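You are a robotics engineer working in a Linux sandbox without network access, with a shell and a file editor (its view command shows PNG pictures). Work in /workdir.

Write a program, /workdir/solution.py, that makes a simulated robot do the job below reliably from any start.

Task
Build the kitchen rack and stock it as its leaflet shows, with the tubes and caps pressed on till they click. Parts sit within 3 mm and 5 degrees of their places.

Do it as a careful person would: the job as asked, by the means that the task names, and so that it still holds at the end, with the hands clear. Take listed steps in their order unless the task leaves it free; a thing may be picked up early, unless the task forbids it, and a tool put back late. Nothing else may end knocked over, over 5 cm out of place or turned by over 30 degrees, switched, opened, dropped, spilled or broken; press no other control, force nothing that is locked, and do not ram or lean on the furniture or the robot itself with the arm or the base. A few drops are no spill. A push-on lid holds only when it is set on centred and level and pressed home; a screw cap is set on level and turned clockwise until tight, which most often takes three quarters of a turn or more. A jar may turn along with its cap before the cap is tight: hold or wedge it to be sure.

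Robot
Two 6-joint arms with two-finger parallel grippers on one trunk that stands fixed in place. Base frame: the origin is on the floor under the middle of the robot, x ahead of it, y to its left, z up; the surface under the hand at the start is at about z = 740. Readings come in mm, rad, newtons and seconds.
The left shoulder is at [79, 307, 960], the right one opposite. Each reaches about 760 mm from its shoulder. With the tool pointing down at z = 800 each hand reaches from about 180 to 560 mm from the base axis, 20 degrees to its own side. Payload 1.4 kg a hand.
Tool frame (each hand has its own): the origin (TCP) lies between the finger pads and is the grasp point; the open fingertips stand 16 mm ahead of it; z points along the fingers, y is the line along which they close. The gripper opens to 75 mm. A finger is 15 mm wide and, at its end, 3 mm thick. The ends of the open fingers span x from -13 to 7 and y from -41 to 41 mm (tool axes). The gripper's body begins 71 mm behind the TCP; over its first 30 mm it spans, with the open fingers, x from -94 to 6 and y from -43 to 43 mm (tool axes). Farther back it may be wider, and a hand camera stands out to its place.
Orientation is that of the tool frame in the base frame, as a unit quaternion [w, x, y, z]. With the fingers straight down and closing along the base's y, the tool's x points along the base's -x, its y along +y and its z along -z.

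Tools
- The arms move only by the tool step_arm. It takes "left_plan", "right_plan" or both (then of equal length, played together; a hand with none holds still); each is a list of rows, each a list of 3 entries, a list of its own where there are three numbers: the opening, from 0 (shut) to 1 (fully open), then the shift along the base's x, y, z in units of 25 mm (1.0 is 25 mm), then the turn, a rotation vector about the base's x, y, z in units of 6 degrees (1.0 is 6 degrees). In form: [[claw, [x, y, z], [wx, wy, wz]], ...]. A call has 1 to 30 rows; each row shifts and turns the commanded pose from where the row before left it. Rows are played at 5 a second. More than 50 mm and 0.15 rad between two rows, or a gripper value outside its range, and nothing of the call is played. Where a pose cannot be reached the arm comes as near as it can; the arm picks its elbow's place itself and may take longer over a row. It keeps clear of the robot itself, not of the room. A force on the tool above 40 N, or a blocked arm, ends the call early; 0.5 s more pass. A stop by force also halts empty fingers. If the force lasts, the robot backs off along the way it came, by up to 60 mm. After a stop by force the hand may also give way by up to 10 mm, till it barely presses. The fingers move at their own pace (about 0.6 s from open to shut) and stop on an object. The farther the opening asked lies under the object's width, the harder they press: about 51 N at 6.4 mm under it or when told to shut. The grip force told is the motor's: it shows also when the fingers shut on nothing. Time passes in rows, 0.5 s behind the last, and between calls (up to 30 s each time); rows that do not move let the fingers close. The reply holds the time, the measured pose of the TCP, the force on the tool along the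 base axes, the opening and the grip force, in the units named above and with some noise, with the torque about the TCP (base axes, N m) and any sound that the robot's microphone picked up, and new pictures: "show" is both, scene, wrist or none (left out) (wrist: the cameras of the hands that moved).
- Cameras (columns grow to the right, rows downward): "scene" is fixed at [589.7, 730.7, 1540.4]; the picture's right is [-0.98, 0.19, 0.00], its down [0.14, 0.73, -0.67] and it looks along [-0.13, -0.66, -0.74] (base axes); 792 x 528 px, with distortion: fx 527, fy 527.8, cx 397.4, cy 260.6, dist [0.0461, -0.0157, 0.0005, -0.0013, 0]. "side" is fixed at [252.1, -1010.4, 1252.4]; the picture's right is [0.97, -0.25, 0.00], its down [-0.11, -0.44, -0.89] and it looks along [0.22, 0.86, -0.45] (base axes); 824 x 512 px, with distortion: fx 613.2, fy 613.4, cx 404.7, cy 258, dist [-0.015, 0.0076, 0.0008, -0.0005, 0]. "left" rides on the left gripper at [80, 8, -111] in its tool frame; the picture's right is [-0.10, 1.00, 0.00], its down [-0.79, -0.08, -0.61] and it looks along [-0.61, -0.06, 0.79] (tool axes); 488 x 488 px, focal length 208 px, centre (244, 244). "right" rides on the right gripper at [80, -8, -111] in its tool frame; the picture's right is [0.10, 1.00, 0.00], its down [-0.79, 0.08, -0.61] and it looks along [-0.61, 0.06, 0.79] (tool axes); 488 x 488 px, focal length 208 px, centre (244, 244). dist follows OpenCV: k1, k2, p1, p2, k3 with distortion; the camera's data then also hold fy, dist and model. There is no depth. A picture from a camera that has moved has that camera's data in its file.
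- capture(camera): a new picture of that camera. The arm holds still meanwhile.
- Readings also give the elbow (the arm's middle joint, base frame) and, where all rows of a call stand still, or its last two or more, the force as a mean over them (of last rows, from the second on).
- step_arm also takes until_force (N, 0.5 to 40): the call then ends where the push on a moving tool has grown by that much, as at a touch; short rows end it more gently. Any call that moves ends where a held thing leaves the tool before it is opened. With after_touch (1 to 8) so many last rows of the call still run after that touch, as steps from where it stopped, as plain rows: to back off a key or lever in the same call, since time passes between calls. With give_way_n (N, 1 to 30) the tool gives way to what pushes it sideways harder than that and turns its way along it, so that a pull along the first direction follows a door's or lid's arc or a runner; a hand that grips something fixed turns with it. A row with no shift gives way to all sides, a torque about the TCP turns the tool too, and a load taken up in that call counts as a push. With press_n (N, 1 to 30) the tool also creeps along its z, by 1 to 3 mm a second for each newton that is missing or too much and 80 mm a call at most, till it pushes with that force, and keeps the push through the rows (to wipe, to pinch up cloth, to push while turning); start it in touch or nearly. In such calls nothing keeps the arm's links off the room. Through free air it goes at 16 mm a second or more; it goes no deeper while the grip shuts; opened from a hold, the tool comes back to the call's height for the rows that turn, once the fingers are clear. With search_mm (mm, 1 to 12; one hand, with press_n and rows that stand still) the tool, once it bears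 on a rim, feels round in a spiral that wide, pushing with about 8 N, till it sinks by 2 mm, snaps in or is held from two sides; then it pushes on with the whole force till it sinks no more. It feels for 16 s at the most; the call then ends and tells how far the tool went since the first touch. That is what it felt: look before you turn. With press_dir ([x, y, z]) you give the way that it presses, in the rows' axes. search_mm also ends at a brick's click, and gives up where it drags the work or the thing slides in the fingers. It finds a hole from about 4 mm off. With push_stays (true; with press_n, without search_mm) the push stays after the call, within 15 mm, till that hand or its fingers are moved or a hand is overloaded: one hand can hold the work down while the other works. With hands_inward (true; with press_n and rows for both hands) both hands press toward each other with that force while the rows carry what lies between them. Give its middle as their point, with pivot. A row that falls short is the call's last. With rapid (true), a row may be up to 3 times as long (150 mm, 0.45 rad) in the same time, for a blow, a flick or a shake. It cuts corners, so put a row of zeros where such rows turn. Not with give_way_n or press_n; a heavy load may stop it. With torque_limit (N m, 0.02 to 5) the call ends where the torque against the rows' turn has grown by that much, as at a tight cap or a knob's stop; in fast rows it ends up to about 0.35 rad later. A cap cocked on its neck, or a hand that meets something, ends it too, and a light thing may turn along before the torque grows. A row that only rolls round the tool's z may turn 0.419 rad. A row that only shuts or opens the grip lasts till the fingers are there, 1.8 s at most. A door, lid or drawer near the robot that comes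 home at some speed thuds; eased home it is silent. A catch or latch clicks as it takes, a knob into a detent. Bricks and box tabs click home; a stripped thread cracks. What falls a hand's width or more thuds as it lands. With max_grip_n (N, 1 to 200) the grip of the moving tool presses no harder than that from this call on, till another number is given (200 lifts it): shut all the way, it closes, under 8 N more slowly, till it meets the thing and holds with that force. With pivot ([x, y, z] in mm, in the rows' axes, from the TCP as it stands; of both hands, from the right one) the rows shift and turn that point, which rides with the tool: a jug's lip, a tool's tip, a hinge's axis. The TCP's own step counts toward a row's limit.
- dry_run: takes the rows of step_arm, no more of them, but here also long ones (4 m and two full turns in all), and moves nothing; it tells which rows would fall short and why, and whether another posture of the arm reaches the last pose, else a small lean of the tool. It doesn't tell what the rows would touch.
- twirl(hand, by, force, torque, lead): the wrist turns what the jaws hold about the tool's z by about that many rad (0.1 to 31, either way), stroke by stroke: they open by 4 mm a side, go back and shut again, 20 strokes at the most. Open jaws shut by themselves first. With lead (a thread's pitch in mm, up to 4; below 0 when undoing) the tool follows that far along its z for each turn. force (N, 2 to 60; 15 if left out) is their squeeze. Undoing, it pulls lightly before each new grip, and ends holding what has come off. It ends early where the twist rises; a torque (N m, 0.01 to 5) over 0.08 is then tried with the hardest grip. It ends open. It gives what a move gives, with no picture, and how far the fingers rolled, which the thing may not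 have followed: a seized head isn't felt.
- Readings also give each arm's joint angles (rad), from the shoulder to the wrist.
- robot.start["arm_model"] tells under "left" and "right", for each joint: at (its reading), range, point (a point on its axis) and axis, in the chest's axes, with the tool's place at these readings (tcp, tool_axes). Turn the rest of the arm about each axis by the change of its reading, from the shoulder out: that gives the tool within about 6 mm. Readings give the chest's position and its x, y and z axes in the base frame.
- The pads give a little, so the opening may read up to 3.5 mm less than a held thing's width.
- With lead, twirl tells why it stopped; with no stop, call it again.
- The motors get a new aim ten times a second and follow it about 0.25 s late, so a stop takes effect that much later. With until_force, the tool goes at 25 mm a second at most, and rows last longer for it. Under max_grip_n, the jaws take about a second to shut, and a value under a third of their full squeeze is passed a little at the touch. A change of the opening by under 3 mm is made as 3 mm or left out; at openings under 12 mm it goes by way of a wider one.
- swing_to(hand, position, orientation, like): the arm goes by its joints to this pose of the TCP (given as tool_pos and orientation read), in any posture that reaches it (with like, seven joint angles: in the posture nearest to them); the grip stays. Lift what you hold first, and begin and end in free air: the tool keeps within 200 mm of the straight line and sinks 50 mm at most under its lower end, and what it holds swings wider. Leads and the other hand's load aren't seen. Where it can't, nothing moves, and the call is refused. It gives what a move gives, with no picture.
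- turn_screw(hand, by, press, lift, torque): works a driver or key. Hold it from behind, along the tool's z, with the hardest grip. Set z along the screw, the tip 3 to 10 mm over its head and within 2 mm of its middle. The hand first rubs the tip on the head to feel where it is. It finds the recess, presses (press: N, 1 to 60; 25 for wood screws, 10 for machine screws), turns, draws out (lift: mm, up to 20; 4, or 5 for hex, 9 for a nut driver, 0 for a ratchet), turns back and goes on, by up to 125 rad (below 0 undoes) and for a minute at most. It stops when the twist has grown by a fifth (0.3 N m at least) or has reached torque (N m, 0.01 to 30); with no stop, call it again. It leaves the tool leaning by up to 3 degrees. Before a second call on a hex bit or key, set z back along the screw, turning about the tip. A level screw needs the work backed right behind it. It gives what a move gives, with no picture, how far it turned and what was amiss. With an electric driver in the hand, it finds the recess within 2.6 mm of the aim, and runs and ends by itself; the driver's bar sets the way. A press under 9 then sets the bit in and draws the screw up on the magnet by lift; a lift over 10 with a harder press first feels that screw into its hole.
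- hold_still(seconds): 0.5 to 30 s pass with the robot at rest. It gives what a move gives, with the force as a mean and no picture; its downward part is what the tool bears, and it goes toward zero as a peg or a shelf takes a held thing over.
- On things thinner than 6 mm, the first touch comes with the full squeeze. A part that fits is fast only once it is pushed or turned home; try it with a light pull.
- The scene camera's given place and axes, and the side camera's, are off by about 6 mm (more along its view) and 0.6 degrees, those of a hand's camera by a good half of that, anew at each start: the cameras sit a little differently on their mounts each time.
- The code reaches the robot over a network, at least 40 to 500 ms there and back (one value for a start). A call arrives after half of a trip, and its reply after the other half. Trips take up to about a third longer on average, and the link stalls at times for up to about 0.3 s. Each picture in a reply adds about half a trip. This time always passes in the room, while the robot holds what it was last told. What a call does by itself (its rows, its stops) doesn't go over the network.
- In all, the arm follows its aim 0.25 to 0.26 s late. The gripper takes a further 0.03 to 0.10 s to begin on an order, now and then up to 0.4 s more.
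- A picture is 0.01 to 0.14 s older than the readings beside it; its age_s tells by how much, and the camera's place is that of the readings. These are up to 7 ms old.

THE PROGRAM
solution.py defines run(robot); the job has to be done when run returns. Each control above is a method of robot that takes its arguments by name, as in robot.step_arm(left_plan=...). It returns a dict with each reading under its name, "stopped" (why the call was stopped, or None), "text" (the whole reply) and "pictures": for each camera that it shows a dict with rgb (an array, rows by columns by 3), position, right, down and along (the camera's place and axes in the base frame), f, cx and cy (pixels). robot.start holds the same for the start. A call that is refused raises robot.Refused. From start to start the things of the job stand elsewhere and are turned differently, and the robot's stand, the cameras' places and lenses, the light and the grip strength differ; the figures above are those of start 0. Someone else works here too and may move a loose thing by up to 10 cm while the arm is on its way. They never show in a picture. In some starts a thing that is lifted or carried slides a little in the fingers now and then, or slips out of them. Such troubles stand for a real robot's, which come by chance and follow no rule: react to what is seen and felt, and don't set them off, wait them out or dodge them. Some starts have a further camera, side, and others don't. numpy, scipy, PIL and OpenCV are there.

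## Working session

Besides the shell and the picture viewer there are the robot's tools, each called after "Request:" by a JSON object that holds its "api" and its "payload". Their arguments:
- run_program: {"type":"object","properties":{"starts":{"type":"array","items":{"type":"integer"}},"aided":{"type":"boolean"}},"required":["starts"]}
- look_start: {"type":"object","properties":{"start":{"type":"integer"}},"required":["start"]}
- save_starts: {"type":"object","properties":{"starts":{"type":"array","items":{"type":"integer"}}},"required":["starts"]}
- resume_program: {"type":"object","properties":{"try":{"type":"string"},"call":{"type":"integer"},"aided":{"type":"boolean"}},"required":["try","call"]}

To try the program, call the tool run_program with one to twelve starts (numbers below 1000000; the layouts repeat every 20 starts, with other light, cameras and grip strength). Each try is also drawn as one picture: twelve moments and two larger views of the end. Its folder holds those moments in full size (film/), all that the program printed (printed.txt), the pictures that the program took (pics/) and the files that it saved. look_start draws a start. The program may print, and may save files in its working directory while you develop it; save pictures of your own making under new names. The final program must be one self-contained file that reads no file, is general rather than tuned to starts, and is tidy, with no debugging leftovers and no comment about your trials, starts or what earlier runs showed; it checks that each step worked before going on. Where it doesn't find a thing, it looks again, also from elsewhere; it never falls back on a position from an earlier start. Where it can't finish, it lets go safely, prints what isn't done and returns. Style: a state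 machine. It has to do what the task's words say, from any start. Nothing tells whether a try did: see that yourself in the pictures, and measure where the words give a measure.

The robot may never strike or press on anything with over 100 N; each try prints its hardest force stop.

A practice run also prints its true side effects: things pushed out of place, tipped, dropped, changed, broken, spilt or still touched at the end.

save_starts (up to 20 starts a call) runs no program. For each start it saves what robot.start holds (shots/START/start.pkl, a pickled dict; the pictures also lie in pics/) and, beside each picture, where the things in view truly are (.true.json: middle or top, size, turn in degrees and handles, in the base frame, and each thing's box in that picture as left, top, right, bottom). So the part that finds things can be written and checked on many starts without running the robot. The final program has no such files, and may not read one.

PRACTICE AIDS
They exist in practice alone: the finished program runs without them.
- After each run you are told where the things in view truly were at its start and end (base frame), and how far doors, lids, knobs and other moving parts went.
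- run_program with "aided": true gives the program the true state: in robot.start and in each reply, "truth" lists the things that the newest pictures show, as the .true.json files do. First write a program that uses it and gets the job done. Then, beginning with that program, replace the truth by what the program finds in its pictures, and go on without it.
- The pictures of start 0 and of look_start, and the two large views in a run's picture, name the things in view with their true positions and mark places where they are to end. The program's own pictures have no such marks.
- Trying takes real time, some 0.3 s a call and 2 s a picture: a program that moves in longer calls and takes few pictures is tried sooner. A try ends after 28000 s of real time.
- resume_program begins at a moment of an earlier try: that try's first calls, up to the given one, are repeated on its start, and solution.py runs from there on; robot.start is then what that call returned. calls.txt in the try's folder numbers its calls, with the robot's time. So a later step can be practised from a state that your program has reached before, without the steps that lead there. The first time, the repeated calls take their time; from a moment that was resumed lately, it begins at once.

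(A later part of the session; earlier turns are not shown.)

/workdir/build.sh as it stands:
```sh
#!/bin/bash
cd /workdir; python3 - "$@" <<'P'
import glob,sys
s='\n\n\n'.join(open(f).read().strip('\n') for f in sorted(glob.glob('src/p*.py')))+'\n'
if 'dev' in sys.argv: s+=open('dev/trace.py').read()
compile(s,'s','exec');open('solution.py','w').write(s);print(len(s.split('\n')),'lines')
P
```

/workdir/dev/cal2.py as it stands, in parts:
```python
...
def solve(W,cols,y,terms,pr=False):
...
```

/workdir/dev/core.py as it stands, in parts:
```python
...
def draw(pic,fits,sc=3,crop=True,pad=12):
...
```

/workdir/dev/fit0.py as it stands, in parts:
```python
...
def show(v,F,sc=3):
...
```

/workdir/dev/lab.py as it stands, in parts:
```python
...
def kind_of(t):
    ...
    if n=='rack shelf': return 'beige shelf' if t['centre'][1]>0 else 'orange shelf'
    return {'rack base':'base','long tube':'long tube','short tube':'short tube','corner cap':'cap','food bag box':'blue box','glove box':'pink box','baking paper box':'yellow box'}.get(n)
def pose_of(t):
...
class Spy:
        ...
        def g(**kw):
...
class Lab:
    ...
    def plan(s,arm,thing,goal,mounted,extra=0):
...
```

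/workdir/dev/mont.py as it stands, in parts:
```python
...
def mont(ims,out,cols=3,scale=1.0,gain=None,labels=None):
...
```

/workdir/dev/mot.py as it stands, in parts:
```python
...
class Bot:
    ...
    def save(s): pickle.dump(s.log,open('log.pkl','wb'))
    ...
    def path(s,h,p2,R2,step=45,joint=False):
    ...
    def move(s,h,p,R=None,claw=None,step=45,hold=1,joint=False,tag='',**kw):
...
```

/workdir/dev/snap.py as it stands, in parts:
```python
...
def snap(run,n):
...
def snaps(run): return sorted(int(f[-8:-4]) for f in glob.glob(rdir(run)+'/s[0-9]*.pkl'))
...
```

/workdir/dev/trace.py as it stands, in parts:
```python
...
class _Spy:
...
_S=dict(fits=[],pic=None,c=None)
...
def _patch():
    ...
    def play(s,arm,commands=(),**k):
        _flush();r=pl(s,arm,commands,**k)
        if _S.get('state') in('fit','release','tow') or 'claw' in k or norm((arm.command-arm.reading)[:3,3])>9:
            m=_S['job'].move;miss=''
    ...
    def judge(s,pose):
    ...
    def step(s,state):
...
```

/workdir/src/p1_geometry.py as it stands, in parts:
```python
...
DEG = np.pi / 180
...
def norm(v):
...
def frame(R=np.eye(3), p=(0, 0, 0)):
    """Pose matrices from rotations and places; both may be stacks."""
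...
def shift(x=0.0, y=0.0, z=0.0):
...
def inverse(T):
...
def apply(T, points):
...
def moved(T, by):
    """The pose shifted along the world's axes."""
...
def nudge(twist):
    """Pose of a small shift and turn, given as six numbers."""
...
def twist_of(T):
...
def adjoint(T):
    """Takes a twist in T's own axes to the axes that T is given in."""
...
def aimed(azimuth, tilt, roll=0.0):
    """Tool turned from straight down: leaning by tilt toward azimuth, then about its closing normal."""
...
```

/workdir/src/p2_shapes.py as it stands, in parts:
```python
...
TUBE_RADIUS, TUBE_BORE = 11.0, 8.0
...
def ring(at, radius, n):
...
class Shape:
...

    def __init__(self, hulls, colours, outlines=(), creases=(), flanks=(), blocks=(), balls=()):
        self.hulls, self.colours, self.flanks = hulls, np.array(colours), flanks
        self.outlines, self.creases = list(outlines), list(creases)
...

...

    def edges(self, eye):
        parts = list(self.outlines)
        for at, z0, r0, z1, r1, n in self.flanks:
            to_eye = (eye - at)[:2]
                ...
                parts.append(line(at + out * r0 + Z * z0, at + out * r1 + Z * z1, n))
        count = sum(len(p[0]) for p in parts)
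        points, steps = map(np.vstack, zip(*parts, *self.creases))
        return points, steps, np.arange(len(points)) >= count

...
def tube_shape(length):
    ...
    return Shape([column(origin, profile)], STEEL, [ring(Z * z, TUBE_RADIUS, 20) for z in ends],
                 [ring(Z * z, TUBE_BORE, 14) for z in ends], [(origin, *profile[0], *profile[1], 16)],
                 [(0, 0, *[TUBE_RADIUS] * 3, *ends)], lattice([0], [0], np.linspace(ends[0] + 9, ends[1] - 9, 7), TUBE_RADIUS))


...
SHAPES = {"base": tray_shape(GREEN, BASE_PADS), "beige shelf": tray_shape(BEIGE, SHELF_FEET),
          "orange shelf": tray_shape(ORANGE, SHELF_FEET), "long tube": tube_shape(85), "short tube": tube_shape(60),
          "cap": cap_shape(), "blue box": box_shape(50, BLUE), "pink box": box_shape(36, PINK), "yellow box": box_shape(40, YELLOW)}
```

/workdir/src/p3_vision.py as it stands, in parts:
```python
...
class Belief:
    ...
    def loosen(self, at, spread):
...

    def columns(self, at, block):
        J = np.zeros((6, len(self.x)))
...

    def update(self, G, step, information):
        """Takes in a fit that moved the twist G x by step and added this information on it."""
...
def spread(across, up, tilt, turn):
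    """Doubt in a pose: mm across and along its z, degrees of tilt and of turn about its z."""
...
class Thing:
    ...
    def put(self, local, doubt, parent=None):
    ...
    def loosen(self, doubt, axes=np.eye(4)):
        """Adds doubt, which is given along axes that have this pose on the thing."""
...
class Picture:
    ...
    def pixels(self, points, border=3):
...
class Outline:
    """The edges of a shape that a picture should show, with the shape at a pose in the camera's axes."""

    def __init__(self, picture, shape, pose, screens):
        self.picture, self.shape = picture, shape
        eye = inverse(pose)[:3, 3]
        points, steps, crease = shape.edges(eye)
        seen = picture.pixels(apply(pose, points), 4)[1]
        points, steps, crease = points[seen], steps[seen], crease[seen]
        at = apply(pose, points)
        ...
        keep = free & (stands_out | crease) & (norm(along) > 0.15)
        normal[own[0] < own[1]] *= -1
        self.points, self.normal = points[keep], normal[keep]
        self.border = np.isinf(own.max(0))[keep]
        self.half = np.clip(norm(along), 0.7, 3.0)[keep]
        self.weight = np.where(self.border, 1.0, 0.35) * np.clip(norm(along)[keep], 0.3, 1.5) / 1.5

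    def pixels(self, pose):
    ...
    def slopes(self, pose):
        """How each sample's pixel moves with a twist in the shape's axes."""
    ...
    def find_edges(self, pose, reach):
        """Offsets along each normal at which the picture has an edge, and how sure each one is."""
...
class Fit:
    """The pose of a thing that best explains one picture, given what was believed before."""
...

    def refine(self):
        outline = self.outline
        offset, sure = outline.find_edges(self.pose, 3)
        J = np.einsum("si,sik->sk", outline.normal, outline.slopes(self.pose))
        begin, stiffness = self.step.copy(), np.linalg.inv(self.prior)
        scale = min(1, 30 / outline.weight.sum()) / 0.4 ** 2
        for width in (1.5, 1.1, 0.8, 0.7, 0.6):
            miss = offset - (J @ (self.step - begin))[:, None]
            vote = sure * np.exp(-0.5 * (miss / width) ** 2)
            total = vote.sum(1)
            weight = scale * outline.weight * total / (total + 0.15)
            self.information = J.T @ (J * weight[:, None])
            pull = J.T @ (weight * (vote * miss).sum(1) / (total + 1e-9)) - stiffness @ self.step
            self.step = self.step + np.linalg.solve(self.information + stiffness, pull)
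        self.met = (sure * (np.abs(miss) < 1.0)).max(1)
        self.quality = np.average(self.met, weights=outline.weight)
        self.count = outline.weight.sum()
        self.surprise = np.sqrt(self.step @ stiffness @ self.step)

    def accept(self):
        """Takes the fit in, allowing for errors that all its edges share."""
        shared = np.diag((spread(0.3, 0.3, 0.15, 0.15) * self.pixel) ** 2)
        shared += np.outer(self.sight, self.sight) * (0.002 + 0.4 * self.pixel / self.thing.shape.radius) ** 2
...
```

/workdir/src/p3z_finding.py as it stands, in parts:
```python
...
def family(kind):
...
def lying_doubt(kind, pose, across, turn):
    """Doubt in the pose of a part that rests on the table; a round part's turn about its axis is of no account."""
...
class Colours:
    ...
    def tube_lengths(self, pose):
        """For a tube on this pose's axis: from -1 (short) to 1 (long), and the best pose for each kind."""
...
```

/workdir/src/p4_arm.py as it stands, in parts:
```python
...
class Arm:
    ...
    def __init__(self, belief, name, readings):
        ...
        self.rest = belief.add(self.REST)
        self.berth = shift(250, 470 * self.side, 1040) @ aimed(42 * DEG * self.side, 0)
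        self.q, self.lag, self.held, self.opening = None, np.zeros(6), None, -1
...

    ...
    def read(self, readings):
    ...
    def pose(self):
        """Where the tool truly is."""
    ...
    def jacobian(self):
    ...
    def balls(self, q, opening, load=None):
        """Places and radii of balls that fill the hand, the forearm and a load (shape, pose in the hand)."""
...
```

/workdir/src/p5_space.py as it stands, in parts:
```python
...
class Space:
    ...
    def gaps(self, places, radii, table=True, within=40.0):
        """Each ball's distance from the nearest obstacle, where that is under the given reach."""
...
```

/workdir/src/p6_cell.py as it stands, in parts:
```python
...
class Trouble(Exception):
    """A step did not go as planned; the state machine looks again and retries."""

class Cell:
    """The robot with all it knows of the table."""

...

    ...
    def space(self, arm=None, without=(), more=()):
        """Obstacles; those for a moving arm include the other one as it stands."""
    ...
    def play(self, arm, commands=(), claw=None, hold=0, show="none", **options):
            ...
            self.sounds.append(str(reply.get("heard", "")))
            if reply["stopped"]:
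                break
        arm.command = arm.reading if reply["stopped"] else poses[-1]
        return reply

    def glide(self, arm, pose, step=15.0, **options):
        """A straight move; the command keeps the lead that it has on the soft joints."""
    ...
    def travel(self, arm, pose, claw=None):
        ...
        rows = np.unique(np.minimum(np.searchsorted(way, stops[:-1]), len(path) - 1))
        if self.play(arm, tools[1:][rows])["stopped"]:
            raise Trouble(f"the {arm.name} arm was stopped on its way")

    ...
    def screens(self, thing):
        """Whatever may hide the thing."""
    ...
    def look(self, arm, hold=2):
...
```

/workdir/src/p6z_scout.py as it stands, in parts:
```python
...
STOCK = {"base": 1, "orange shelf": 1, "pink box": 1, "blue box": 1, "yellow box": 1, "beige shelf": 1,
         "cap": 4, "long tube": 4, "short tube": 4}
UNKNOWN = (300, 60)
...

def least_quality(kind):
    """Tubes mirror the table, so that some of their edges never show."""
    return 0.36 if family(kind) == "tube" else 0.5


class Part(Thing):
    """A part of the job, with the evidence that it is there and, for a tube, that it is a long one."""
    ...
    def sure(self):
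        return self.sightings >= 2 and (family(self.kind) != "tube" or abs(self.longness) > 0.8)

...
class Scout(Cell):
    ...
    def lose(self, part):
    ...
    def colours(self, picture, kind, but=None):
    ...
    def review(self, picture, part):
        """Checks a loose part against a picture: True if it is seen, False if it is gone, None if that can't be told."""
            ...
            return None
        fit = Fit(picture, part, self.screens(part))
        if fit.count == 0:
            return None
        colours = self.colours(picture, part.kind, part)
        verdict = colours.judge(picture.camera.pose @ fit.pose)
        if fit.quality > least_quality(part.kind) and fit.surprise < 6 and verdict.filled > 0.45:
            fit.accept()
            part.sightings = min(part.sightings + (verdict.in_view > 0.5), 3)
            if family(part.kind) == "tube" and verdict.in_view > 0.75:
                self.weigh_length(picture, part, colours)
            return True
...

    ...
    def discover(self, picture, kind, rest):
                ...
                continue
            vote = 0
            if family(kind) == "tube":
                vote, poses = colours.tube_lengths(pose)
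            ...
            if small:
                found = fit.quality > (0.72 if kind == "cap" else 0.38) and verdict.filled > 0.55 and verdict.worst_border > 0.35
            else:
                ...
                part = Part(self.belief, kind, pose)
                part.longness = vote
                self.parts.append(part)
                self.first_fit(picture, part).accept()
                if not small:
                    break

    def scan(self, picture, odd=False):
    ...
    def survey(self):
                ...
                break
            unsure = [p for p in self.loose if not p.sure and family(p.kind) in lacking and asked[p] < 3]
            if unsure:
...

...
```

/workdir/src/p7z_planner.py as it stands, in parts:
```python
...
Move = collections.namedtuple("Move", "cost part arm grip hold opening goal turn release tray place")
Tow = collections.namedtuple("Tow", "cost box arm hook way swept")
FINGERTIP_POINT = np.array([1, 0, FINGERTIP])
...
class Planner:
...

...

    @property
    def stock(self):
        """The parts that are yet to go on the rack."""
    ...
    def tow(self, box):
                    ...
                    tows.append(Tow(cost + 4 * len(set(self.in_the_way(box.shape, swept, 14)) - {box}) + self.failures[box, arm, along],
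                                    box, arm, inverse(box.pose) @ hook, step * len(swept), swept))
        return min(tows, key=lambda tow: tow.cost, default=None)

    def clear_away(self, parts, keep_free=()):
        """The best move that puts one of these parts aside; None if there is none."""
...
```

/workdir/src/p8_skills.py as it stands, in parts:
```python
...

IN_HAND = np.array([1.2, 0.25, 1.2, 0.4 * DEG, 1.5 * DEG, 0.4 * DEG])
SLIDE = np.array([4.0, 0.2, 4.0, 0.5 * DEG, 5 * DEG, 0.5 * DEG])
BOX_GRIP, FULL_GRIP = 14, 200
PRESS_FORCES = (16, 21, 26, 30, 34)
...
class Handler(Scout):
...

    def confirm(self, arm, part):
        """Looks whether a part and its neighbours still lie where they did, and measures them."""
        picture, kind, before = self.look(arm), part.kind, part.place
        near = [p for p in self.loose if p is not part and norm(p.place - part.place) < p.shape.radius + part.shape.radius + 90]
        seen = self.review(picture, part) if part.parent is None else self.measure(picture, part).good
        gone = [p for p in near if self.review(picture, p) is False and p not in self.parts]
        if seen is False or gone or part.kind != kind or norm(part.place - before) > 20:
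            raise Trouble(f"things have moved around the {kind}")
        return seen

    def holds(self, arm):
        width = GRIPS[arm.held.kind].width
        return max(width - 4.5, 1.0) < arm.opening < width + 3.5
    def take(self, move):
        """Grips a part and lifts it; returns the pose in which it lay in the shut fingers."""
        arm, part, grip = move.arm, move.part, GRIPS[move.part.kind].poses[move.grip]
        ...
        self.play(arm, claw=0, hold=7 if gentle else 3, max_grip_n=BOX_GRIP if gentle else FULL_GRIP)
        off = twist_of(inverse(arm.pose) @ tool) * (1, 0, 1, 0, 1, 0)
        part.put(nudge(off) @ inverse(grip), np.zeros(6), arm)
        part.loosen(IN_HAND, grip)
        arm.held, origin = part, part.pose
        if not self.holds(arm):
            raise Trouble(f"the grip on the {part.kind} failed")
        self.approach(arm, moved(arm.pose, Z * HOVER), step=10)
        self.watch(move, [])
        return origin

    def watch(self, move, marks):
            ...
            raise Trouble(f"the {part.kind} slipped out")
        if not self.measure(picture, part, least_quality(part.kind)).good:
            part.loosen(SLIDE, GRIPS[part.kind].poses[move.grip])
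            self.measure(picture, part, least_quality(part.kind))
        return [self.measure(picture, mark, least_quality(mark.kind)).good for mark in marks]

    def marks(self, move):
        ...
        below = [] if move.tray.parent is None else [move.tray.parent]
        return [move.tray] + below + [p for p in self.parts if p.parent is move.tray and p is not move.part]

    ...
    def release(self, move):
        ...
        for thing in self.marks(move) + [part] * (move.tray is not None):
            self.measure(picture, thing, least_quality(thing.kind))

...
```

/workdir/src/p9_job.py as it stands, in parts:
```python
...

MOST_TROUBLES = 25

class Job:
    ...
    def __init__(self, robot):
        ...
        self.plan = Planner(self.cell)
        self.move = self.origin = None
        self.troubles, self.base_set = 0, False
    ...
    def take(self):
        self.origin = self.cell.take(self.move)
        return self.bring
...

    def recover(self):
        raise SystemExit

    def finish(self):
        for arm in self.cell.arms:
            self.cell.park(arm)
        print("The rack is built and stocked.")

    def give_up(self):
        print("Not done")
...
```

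View /tmp/v.png

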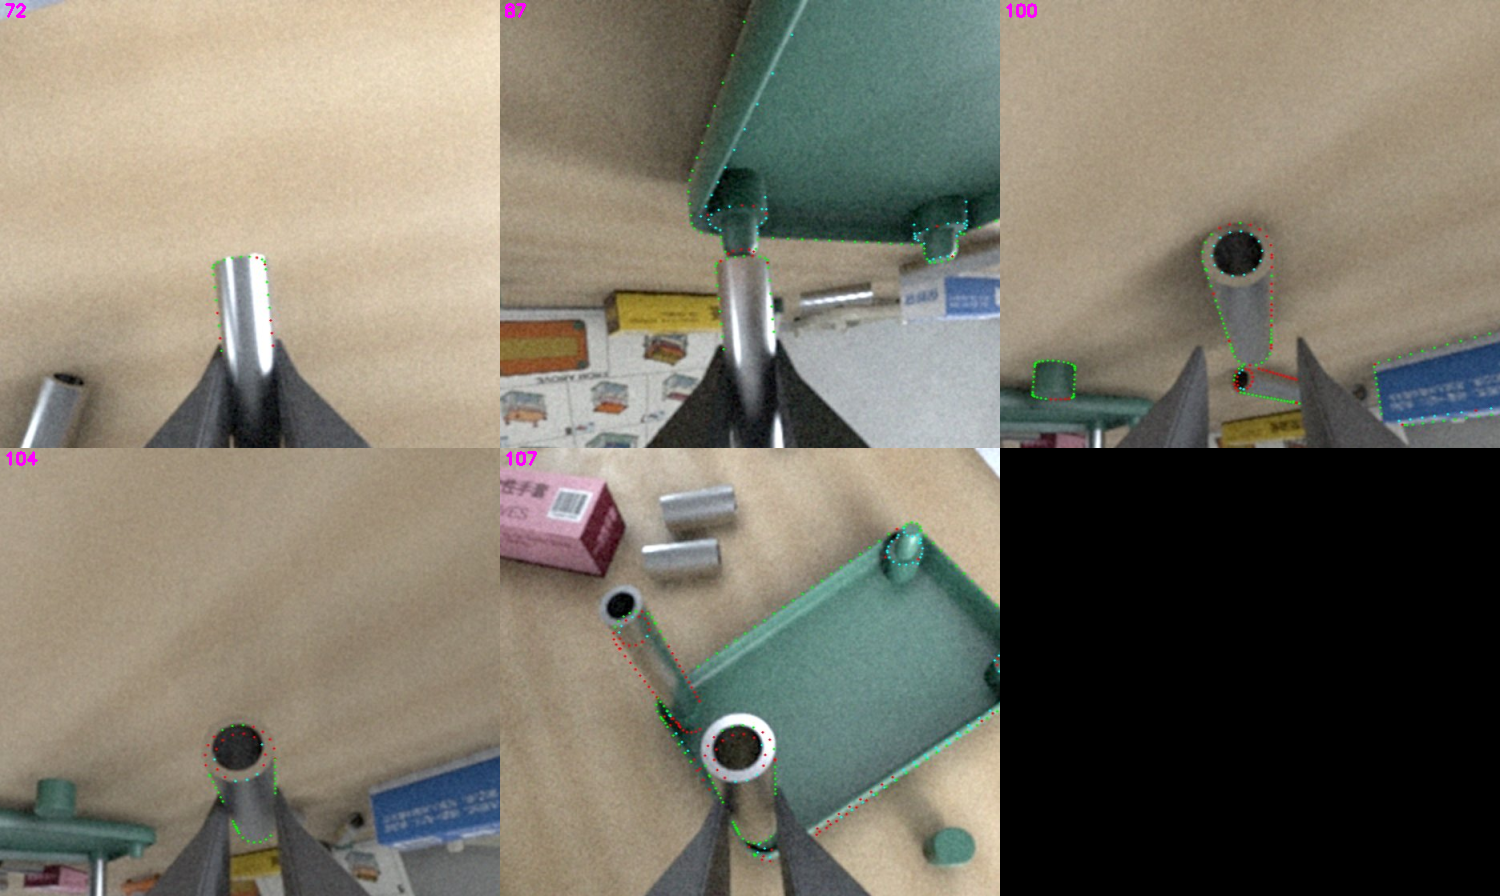

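```bash
cd /workdir; cat > dev/ed.py <<'E'
import glob
def sub(f,a,b,n=1):
    f=glob.glob(f'/workdir/src/{f}_*.py')[0] if '/' not in f else f
    s=open(f).read(); assert a in s,(f,a); assert n==0 or s.count(a)==1,(f,a,s.count(a)); open(f,'w').write(s.replace(a,b))
def func(f,name,text):
    """replace def/class block"""
    import re
    f=glob.glob(f'/workdir/src/{f}_*.py')[0];L=open(f).read().split('\n')
    I=[i for i,l in enumerate(L) if re.match(rf'\s*(def|class) {name}\b',l)];assert len(I)==1,(name,I);i=I[0];ind=len(L[i])-len(L[i].lstrip());j=i+1
    while j<len(L) and (not L[j].strip() or len(L[j])-len(L[j].lstrip())>ind): j+=1
    while not L[j-1].strip(): j-=1
    if not text.strip():
        while L[i-1].strip().startswith('@'): i-=1
        while not L[i-1].strip(): i-=1
    L[i:j]=text.strip('\n').split('\n') if text.strip() else [];open(f,'w').write('\n'.join(L))
E
python3 - <<'E'
import sys;sys.path.insert(0,'dev')
from ed import *
sub('p2','''flanks=(), blocks=(), balls=()):
        self.hulls, self.colours, self.flanks = hulls, np.array(colours), flanks''','''flanks=(), blocks=(), balls=(), shiny=False):
        self.hulls, self.colours, self.flanks, self.shiny = hulls, np.array(colours), flanks, shiny''')
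sub('p2','''        count = sum(len(p[0]) for p in parts)
        points, steps = map(np.vstack, zip(*parts, *self.creases))
        return points, steps, np.arange(len(points)) >= count''','''        points, steps = zip(*parts, *self.creases)
        edge = np.repeat(np.arange(len(points)), [len(p) for p in points])
        return np.vstack(points), np.vstack(steps), edge, edge >= len(parts)''')
sub('p2','''    def edges(self, eye):
''','''    def edges(self, eye):
        """Samples on the edges: their places, their steps, the edge that each lies on and whether that is a crease."""
''')
sub('p2','''[(origin, *profile[0], *profile[1], 16)],''','''[(origin, z, TUBE_RADIUS, 0, TUBE_RADIUS, 8) for z in ends],''')
sub('p2','''ends[1] - 9, 7), TUBE_RADIUS))''','''ends[1] - 9, 7), TUBE_RADIUS), shiny=True)''')
sub('p2','[ring(Z * z, TUBE_BORE, 14) for z in ends]','[ring(Z * z, TUBE_BORE, 18) for z in ends]')
sub('p3','''        points, steps, crease = shape.edges(eye)
        seen = picture.pixels(apply(pose, points), 4)[1]
        points, steps, crease = points[seen], steps[seen], crease[seen]''','''        samples = shape.edges(eye)
        seen = picture.pixels(apply(pose, samples[0]), 4)[1]
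        points, steps, edge, crease = (values[seen] for values in samples)''')
sub('p3','''        normal[own[0] < own[1]] *= -1
        self.points, self.normal = points[keep], normal[keep]''','''        outward = np.where(own[0] < own[1], -1, 1)
        self.points, self.normal = points[keep], (normal * outward[:, None])[keep]
        doubt = outward * np.where(crease | (not shape.shiny), 0.25, 0.9)
        self.biases = (edge[keep, None] == np.unique(edge[keep])) * doubt[keep, None]''')
sub('p3','''np.where(self.border, 1.0, 0.35) * np.clip''','''np.where(self.border, 1.0, np.where(crease[keep] & shape.shiny, 1.5, 0.35)) * np.clip''')
sub('p3','''    """The edges of a shape that a picture should show, with the shape at a pose in the camera's axes."""''','''    """The edges of a shape that a picture should show, with the shape at a pose in the camera's axes.

    Each edge may show a little off its true place, and more so on shiny metal: these are its biases.
    """''')
func('p3','refine','''
    def refine(self):
        outline = self.outline
        offset, sure = outline.find_edges(self.pose, 3)
        J = np.c_[np.einsum("si,sik->sk", outline.normal, outline.slopes(self.pose)), outline.biases]
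        state = np.r_[self.step, np.zeros(J.shape[1] - 6)]
        offset, stiffness = offset + (J @ state)[:, None], np.eye(len(state))
        stiffness[:6, :6] = np.linalg.inv(self.prior)
        scale = min(1, 40 / outline.weight.sum()) / 0.4 ** 2
        for width in (1.5, 1.1, 0.8, 0.7, 0.6):
            miss = offset - (J @ state)[:, None]
            vote = sure * np.exp(-0.5 * (miss / width) ** 2)
            total = vote.sum(1)
            weight = scale * outline.weight * total / (total + 0.15)
            whole = J.T @ (J * weight[:, None]) + stiffness
            state += np.linalg.solve(whole, J.T @ (weight * (vote * miss).sum(1) / (total + 1e-9)) - stiffness @ state)
        self.step, self.information = state[:6], np.linalg.inv(np.linalg.inv(whole)[:6, :6]) - stiffness[:6, :6]
        self.met = (sure * (np.abs(miss) < 0.9)).max(1)
        self.quality = np.average(self.met, weights=outline.weight)
        self.count = outline.weight.sum()
        self.surprise = np.sqrt(self.step @ stiffness[:6, :6] @ self.step)
''')
sub('p3','''    def columns(self, at, block):''','''    def replace(self, at, G):
        """From now on these six errors are G times those of before."""
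        PG = self.P @ G.T
        self.P[:, at], self.P[at] = PG, PG.T
        self.P[at, at] = G @ PG

    def columns(self, at, block):''')
sub('p4','shift(250, 470 * self.side, 1040) @ aimed(42 * DEG * self.side, 0)','shift(280, 520 * self.side, 1030) @ aimed(45 * DEG * self.side, 15 * DEG)')
sub('p6','''            if reply["stopped"]:
                break
        arm.command = arm.reading if reply["stopped"] else poses[-1]
        return reply''','''            if reply["stopped"] or f"{arm.name} hand out of reach" in reply["text"]:
                arm.command = arm.reading
                return reply
        arm.command = poses[-1]
        return reply''')
sub('p6','''        if self.play(arm, tools[1:][rows])["stopped"]:
            raise''','''        arm.command = arm.reading
        if self.play(arm, tools[1:][rows])["stopped"] or norm((arm.pose - pose)[:3, 3]) > 40:
            raise''')
func('p6','measure','''
    def fit(self, picture, thing, slip=None, axes=np.eye(4)):
        """Fits a thing to a picture; where that goes badly and a slip of this size explains it, the slip is taken as real."""
        fit = Fit(picture, thing, self.screens(thing))
        least = least_quality(thing.kind)
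        if slip is not None and fit.count > 0 and (fit.quality < least + 0.15 or fit.surprise > 3.5):
            before = self.belief.P[thing.at, thing.at].copy()
            thing.loosen(slip, axes)
            other = Fit(picture, thing, self.screens(thing))
            if other.count > 12 and other.quality > least + 0.1 and other.quality > fit.quality + 0.12 - 0.03 * fit.surprise:
                fit = other
            else:
                self.belief.P[thing.at, thing.at] = before
        fit.good = fit.quality > least and fit.surprise < 6
        return fit

    def measure(self, picture, thing, slip=None, axes=np.eye(4)):
        """Takes in a thing's fit to a picture if it is good."""
        fit = self.fit(picture, thing, slip, axes)
        if fit.good:
            fit.accept()
        return fit.good
''')
func('p6z','least_quality','')
sub('p6','''class Cell:''','''def least_quality(kind):
    """Tubes mirror the table, so that some of their edges never show."""
    return 0.4 if family(kind) == "tube" else 0.5


class Cell:''')
sub('p6z','''        fit = Fit(picture, part, self.screens(part))
        if fit.count == 0:''','''        fit = self.fit(picture, part, lying_doubt(part.kind, part.pose, 10, 8))
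        if fit.count == 0:''')
sub('p6z','if fit.quality > least_quality(part.kind) and fit.surprise < 6 and verdict.filled > 0.45:','if fit.good and verdict.filled > (0.25 if fit.quality > 0.65 else 0.45):')
func('p8','confirm','''
    def confirm(self, arm, part):
        """Looks whether a part and its neighbours still lie where they did, and measures them."""
        picture, kind, before = self.look(arm), part.kind, part.place
        near = [p for p in self.loose if norm(p.place - part.place) < p.shape.radius + part.shape.radius + 90]
        seen = {p: self.review(picture, p) for p in sorted(near, key=lambda p: (p.shape.shiny, -p.shape.radius))}
        if part not in seen:
            seen[part] = self.measure(picture, part)
        if seen[part] is False or not set(seen) <= set(self.parts) or part.kind != kind or norm(part.place - before) > 20:
            raise Trouble(f"things have moved around the {kind}")
        return seen[part]
''')
sub('p8','''        off = twist_of(inverse(arm.pose) @ tool) * (1, 0, 1, 0, 1, 0)
        part.put(nudge(off) @ inverse(grip), np.zeros(6), arm)
''','''        doubt = adjoint(inverse(arm.pose)) @ (part.jacobian() - arm.jacobian())
        self.belief.replace(part.at, adjoint(grip) @ (doubt * BETWEEN_PADS[:, None]))
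        part.local, part.parent = nudge(twist_of(inverse(arm.pose) @ tool) * BETWEEN_PADS) @ inverse(grip), arm
''')
sub('p8','IN_HAND = np.array([1.2, 0.25, 1.2, 0.4 * DEG, 1.5 * DEG, 0.4 * DEG])','BETWEEN_PADS = np.array([1, 0, 1, 0, 1, 0])\nIN_HAND = np.array([1.0, 0.25, 1.0, 0.4 * DEG, 1.0 * DEG, 0.4 * DEG])')
sub('p8','''        if not self.measure(picture, part, least_quality(part.kind)).good:
            part.loosen(SLIDE, GRIPS[part.kind].poses[move.grip])
            self.measure(picture, part, least_quality(part.kind))
        return [self.measure(picture, mark, least_quality(mark.kind)).good for mark in marks]''','''        self.measure(picture, part, SLIDE, GRIPS[part.kind].poses[move.grip])
        return [self.measure(picture, mark, RACK_SLIP if mark.parent is None else None) for mark in marks]''')
sub('p8','BOX_GRIP, FULL','RACK_SLIP = spread(8, 0, 0, 5)\nBOX_GRIP, FULL')
sub('p8','self.measure(picture, thing, least_quality(thing.kind))','self.measure(picture, thing, RACK_SLIP if thing.parent is None else None)')
sub('p8','return [move.tray] + below +','return below + [move.tray] +')
E
cat > /tmp/a.py <<'E'
import sys;sys.path.insert(0,'/workdir/dev')
from snap import *
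ims=[]
for n in (62,64,72,75,87,98,100,104,107):
  c,p=snap('022_2',n)
  for t in c.parts: t.shape=SHAPES[t.kind]
  t=c.move.part;f=c.fit(p,t,SLIDE if t.parent else lying_doubt(t.kind,t.pose,10,8),GRIPS[t.kind].poses[c.move.grip] if t.parent else np.eye(4))
  print(n,f'q{f.quality:.2f} s{f.surprise:.1f}',f.step[:3],np.degrees(f.step[3:]),np.sqrt(np.diag(np.linalg.inv(f.information+np.linalg.inv(f.prior))))*(1,1,1,57,57,57));ims.append(cv2.resize(draw(p,[f],5),(260,330)))
mont(ims,'/tmp/v.png',5)
E
OMP_NUM_THREADS=1 python3 /tmp/a.py
```

```text
62 q0.82 s3.3 [-6.96  2.23  1.2 ] [-1.6   0.08 -0.16] [0.79 0.26 0.21 0.32 0.43 0.44]
64 q0.71 s3.1 [-1.38 -0.28 -0.58] [ 0.94 -0.07 -0.09] [0.71 0.24 0.25 0.21 0.31 0.32]
72 q0.72 s1.2 [-0.83 -0.17 -0.41] [-0.41 -0.    0.07] [0.84 0.2  0.26 0.26 1.2  0.48]
75 q0.71 s1.6 [ 0.18  0.19 -0.2 ] [0.05 0.51 0.  ] [0.61 0.16 0.18 0.21 0.85 0.49]
87 q0.69 s1.0 [0.26 0.07 0.03] [ 0.05  0.14 -0.  ] [0.47 0.12 0.12 0.16 0.63 0.47]
98 q0.69 s1.5 [ 1.82 -1.61 -2.37] [0.38 0.14 0.02] [0.65 0.11 0.69 0.15 0.31 0.47]
100 q0.63 s2.7 [ 0.02 -1.12  0.37] [ 0.56  0.02 -0.09] [0.46 0.12 0.71 0.15 0.23 0.23]
104 q0.70 s1.9 [ 6.55 -0.09 -0.74] [-0.7  -0.79 -0.08] [0.59 0.16 1.17 0.2  0.46 0.63]
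107 q0.84 s1.2 [ 1.04 -0.07 -0.58] [-0.44 -2.6  -0.08] [0.6  0.15 1.14 0.19 0.46 0.63]
```

View /tmp/v.png

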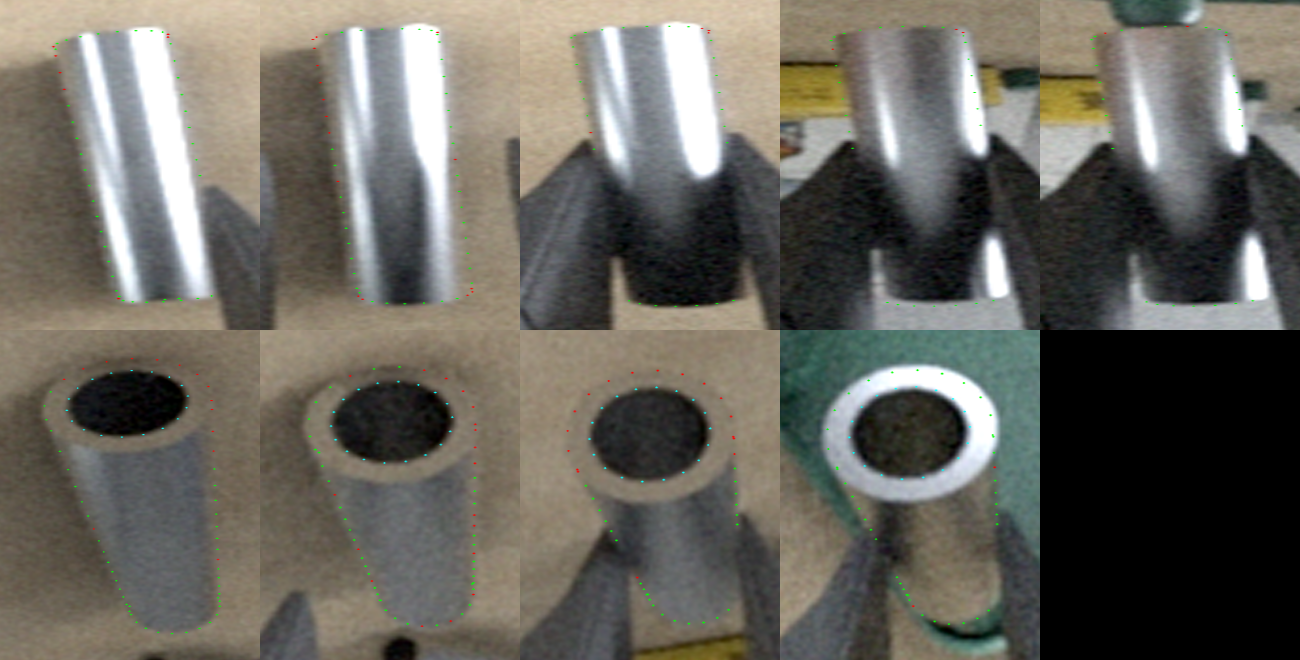

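```bash
cd /workdir; cat > dev/len0.py <<'E'
from snap import *
from lab import kind_of,pose_of
rows=[];ims=[]
for run in sys.argv[1:]:
 for n in snaps(run)[1:16]:
  c,p=snap(run,n)
  for t in c.parts: t.shape=SHAPES[t.kind]
  T=[x for x in c.reply['truth'] if 'tube' in x['name']]
  for t in [t for t in c.loose if t.shape.shiny]:
    x=min(T,key=lambda x:norm(x['centre']-t.place),default=None)
    if x is None or norm(x['centre']-t.place)>30 or norm(t.place-p.camera.place)>650: continue
    f=c.fit(p,t,lying_doubt(t.kind,t.pose,10,8))
    if f.count==0: continue
    col=c.colours(p,t.kind,t);P=p.camera.pose@f.pose;v=col.judge(P)
    if v.in_view<.6: continue
    vote,poses=col.tube_lengths(P);q={};F={}
    for k in poses:
        c.probe.shape=SHAPES[k];c.probe.put(poses[k],lying_doubt(k,poses[k],3,3));scr=[(o.shape,o.pose) for o in c.parts if o is not t]+[(a.fingers.shape,a.fingers.pose) for a in c.arms]
        F[k]=g=Fit(p,c.probe,scr);ends=np.abs(g.outline.points[:,2])>g.outline.shape.high[2]-.01
        e=[(g.outline.weight*(g.met-.4))[ends&(g.outline.points[:,2]*s>0)].sum()/max(g.outline.weight[ends&(g.outline.points[:,2]*s>0)].sum(),2) for s in(1,-1)] if g.count else [0,0]
        q[k]=(g.quality,sum(e))
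    s=1 if x['name']=='long tube' else -1
    rows.append((s,vote,q['long tube'][0]-q['short tube'][0],q['long tube'][1]-q['short tube'][1],norm(t.place-p.camera.place),v.in_view,q[x['name']][0]))
    if s*vote<0: print(run,n,x['name'],x['centre'],np.array(rows[-1]));ims.append(cv2.resize(draw(p,list(F.values()),4,pad=16),(200,200)))
R=np.array(rows);np.save('/tmp/len.npy',R);mont(ims[:21],'/tmp/v.png',7)
for k in(1,2,3): print(k,[np.percentile(R[R[:,0]==s,k],(2,10,50,90,98)) for s in(1,-1)])
print(len(R),np.percentile(R[:,6],(2,10,50)))
E
cd dev; OMP_NUM_THREADS=1 python3 len0.py 022_0 022_1 022_2 022_3
```

```text
022_0 31 long tube [362.0, 61.0, 751.0] [  1.    -0.11   0.1    0.18 231.75   0.77   0.66]
022_1 6 short tube [488.0, 260.0, 751.0] [ -1.     0.05  -0.17  -1.   350.48   0.98   0.79]
022_1 12 short tube [488.0, 260.0, 751.0] [ -1.     0.1   -0.11  -0.79 428.     0.84   0.82]
022_1 24 short tube [488.0, 260.0, 751.0] [ -1.     0.02  -0.05  -0.7  290.17   0.82   0.71]
022_1 27 short tube [488.0, 260.0, 751.0] [ -1.     0.28  -0.07  -0.47 288.88   0.86   0.83]
022_1 30 short tube [488.0, 260.0, 751.0] [ -1.     0.14  -0.05  -0.53 291.08   0.87   0.83]
022_1 39 short tube [348.0, -152.0, 751.0] [ -1.     0.14   0.03   0.04 461.57   0.8    0.59]
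022_2 16 short tube [428.0, 21.0, 751.0] [ -1.     0.34   0.03  -0.39 411.39   1.     0.74]
022_2 32 short tube [430.0, -83.0, 751.0] [ -1.     0.26  -0.36  -0.76 312.06   0.96   0.81]
022_3 7 long tube [423.0, 149.0, 751.0] [  1.    -0.03   0.03  -0.07 347.49   0.7    0.95]
022_3 9 short tube [461.0, 5.0, 751.0] [ -1.     0.01   0.05   0.03 465.6    0.82   0.69]
022_3 16 short tube [461.0, 5.0, 751.0] [ -1.     0.34  -0.25  -0.83 405.86   1.     0.83]
022_3 18 short tube [497.0, -81.0, 751.0] [ -1.     0.01  -0.03  -0.16 426.55   0.97   0.73]
022_3 26 short tube [497.0, -81.0, 751.0] [ -1.     0.    -0.12  -0.54 283.48   1.     0.73]
022_3 37 long tube [458.0, 371.0, 751.0] [  1.    -0.     0.02  -0.07 308.26   0.65   0.98]
1 [array([-0.02,  0.26,  1.  ,  1.  ,  1.  ]), array([-0.92, -0.89, -0.55,  0.12,  0.33])]
2 [array([-0.18,  0.  ,  0.07,  0.15,  0.2 ]), array([-0.35, -0.25, -0.14, -0.01,  0.05])]
3 [array([-0.26,  0.01,  0.37,  0.63,  0.88]), array([-0.99, -0.81, -0.53, -0.15,  0.04])]
126 [0.47 0.65 0.79]
```

View /tmp/v.png

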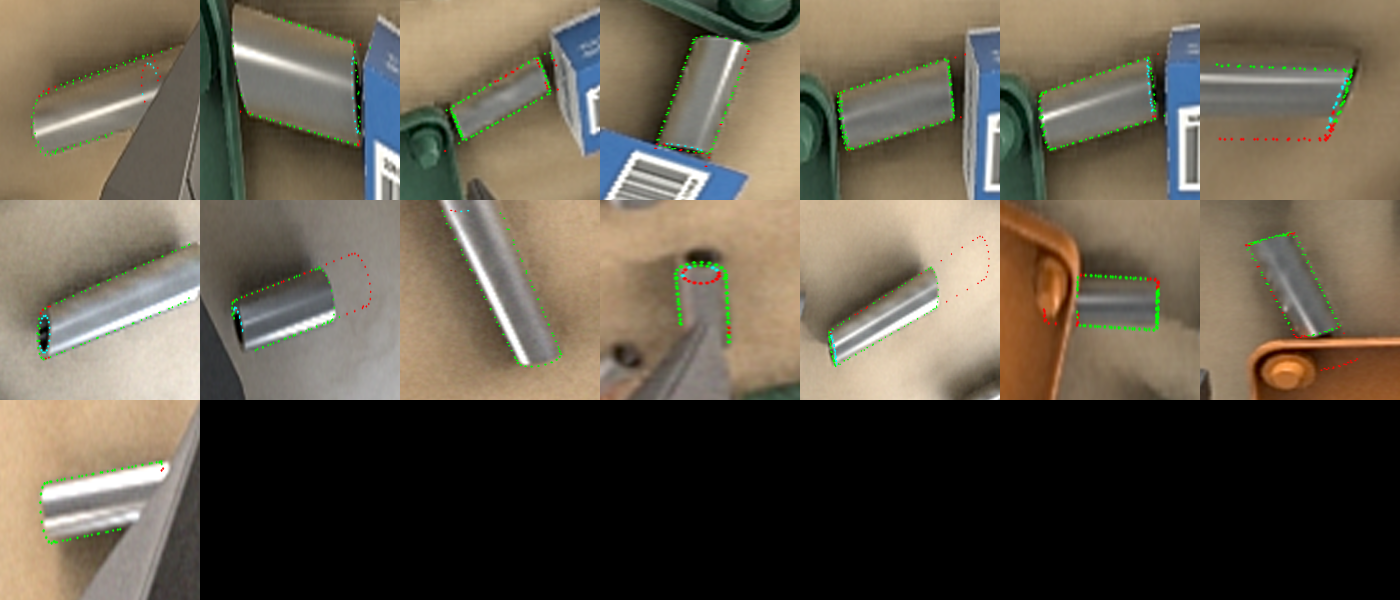

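```bash
cd /workdir; python3 - <<'E'
import sys;sys.path.insert(0,'dev')
from ed import *
func('p6z','weigh_length','''
    def weigh_length(self, picture, tube):
        """Adds what the colours and the edges at a tube's ends tell of its length."""
        vote, poses = self.colours(picture, tube.kind, tube).tube_lengths(tube.pose)
        vote = 0.6 * (vote - 0.15)
        for sign, (kind, pose) in zip((1, -1), poses.items()):
            self.probe.shape = SHAPES[kind]
            self.probe.put(pose, lying_doubt(kind, pose, 3, 3))
            fit = Fit(picture, self.probe, self.screens(tube))
            for end in (1, -1) * (fit.count > 0):
                weight = fit.outline.weight * (end * fit.outline.points[:, 2] > SHAPES[kind].high[2] - 0.01)
                vote += sign * 1.3 * weight @ (fit.met - 0.4) / max(weight.sum(), 2)
        tube.longness += np.clip(vote, -1, 1)
        kind = "long tube" if tube.longness > 0 else "short tube"
        if kind != tube.kind:
            tube.kind, tube.shape = kind, SHAPES[kind]
            tube.put(poses[kind], lying_doubt(kind, poses[kind], *UNKNOWN))
            self.first_fit(picture, tube).accept()
''')
sub('p6z','''if family(part.kind) == "tube" and verdict.in_view > 0.75:
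                self.weigh_length(picture, part, colours)''','''if family(part.kind) == "tube" and verdict.in_view > 0.75 and abs(part.longness) < 2.5:
                self.weigh_length(picture, part)''')
sub('p6z','''        colours = self.colours(picture, part.kind, part)
        verdict = colours.judge(''','''        verdict = self.colours(picture, part.kind, part).judge(''')
sub('p6z','abs(self.longness) > 0.8','abs(self.longness) > 1.1')
sub('p6z','''            vote = 0
''','')
sub('p6z','''                part.longness = vote
                self.parts.append(part)
                self.first_fit(picture, part).accept()
''','''                self.parts.append(part)
                self.first_fit(picture, part).accept()
                if family(kind) == "tube":
                    self.weigh_length(picture, part)
''')
sub('p6z','0.72 if kind == "cap" else 0.38','0.72 if kind == "cap" else 0.5')
sub('p6z','''            unsure = [p for''','''            for kind in "long tube", "short tube":
                tubes = [p for p in self.loose if p.kind == kind and p.sure]
                if sum(p.kind == kind and p.sure for p in self.parts) > STOCK[kind] and "tube" in lacking:
                    min(tubes, key=lambda p: abs(p.longness)).longness *= 0.1
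            unsure = [p for''')
sub('p6','return 0.4 if family','return 0.45 if family')
sub('p8','''        arm.held, origin = part, part.pose
        if not self.holds(arm):
            raise Trouble(f"the grip on the {part.kind} failed")
''','''        arm.held, self.origin = part, move._replace(goal=resting(part.kind, part.pose), release=move.opening, tray=None)
        if not self.holds(arm):
            raise Trouble(f"the grip on the {part.kind} failed")
''')
sub('p8','''        self.watch(move, [])
        return origin
''','''        self.watch(move, [])
''')
sub('p8','''Grips a part and lifts it; returns the pose in which it lay in the shut fingers.''','Grips a part and lifts it.')
sub('p8','''        arm.held, self.origin = part, move._replace(goal=resting(part.kind, part.pose), release=move.opening, tray=None)''','''        arm.held, self.way_back = part, move._replace(goal=part.pose, turn=frame(), release=move.opening, tray=None)''')
func('p8','resting','')
sub('p8','''    @property
    def rack(self):''','''    def free_hand(self, arm):
        """Draws a hand up and away after a trouble; what it holds goes back to where it lay."""
        part = arm.held
        if part is not None and not self.holds(arm):
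            self.lose(part)
            arm.held = None
            self.play(arm, claw=max(self.way_back.release, arm.opening + 10), hold=3, max_grip_n=FULL_GRIP)
        arm.command = arm.reading
        if self.space(arm).gaps(*arm.balls(arm.q, arm.opening, arm.load)).min() < 5:
            self.glide(arm, moved(arm.pose, Z * 35))
        if arm.held is not None:
            self.bring(self.way_back)
            self.lower(self.way_back)
            self.release(self.way_back)

    @property
    def rack(self):''')
sub('p9','self.origin = self.cell.take(self.move)','self.cell.take(self.move)')
sub('p9','self.move = self.origin = None','self.move = None')
func('p9','recover','''
    def recover(self):
        if self.move is not None:
            self.plan.note_failure(self.move)
            self.move = None
        for arm in self.cell.arms:
            self.cell.free_hand(arm)
        return self.find_parts
''')
sub('p7z','''    def clear_away(''','''    def note_failure(self, move):
        if isinstance(move, Tow):
            self.failures[move.box, move.arm, move.along] += 2
        else:
            self.failures.update([(move.part, move.arm, move.grip), (move.part, move.arm)])
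            if move.tray is not None:
                self.failures[move.part.kind, tuple(move.place)] += 1

    def clear_away(''')
sub('p7z','"cost box arm hook way swept"','"cost box arm along hook way swept"')
sub('p7z','box, arm, inverse(box.pose) @ hook','box, arm, along, inverse(box.pose) @ hook')
sub('p9','MOST_TROUBLES = 25','MOST_TROUBLES = 6')
sub('/workdir/dev/trace.py',"if _S.get('state') in('fit','release','tow') or 'claw' in k or norm((arm.command-arm.reading)[:3,3])>9:","if _S.get('state') in('fit','tow') or 'claw' in k:")
E
./build.sh dev
```

```text
2104 lines
```

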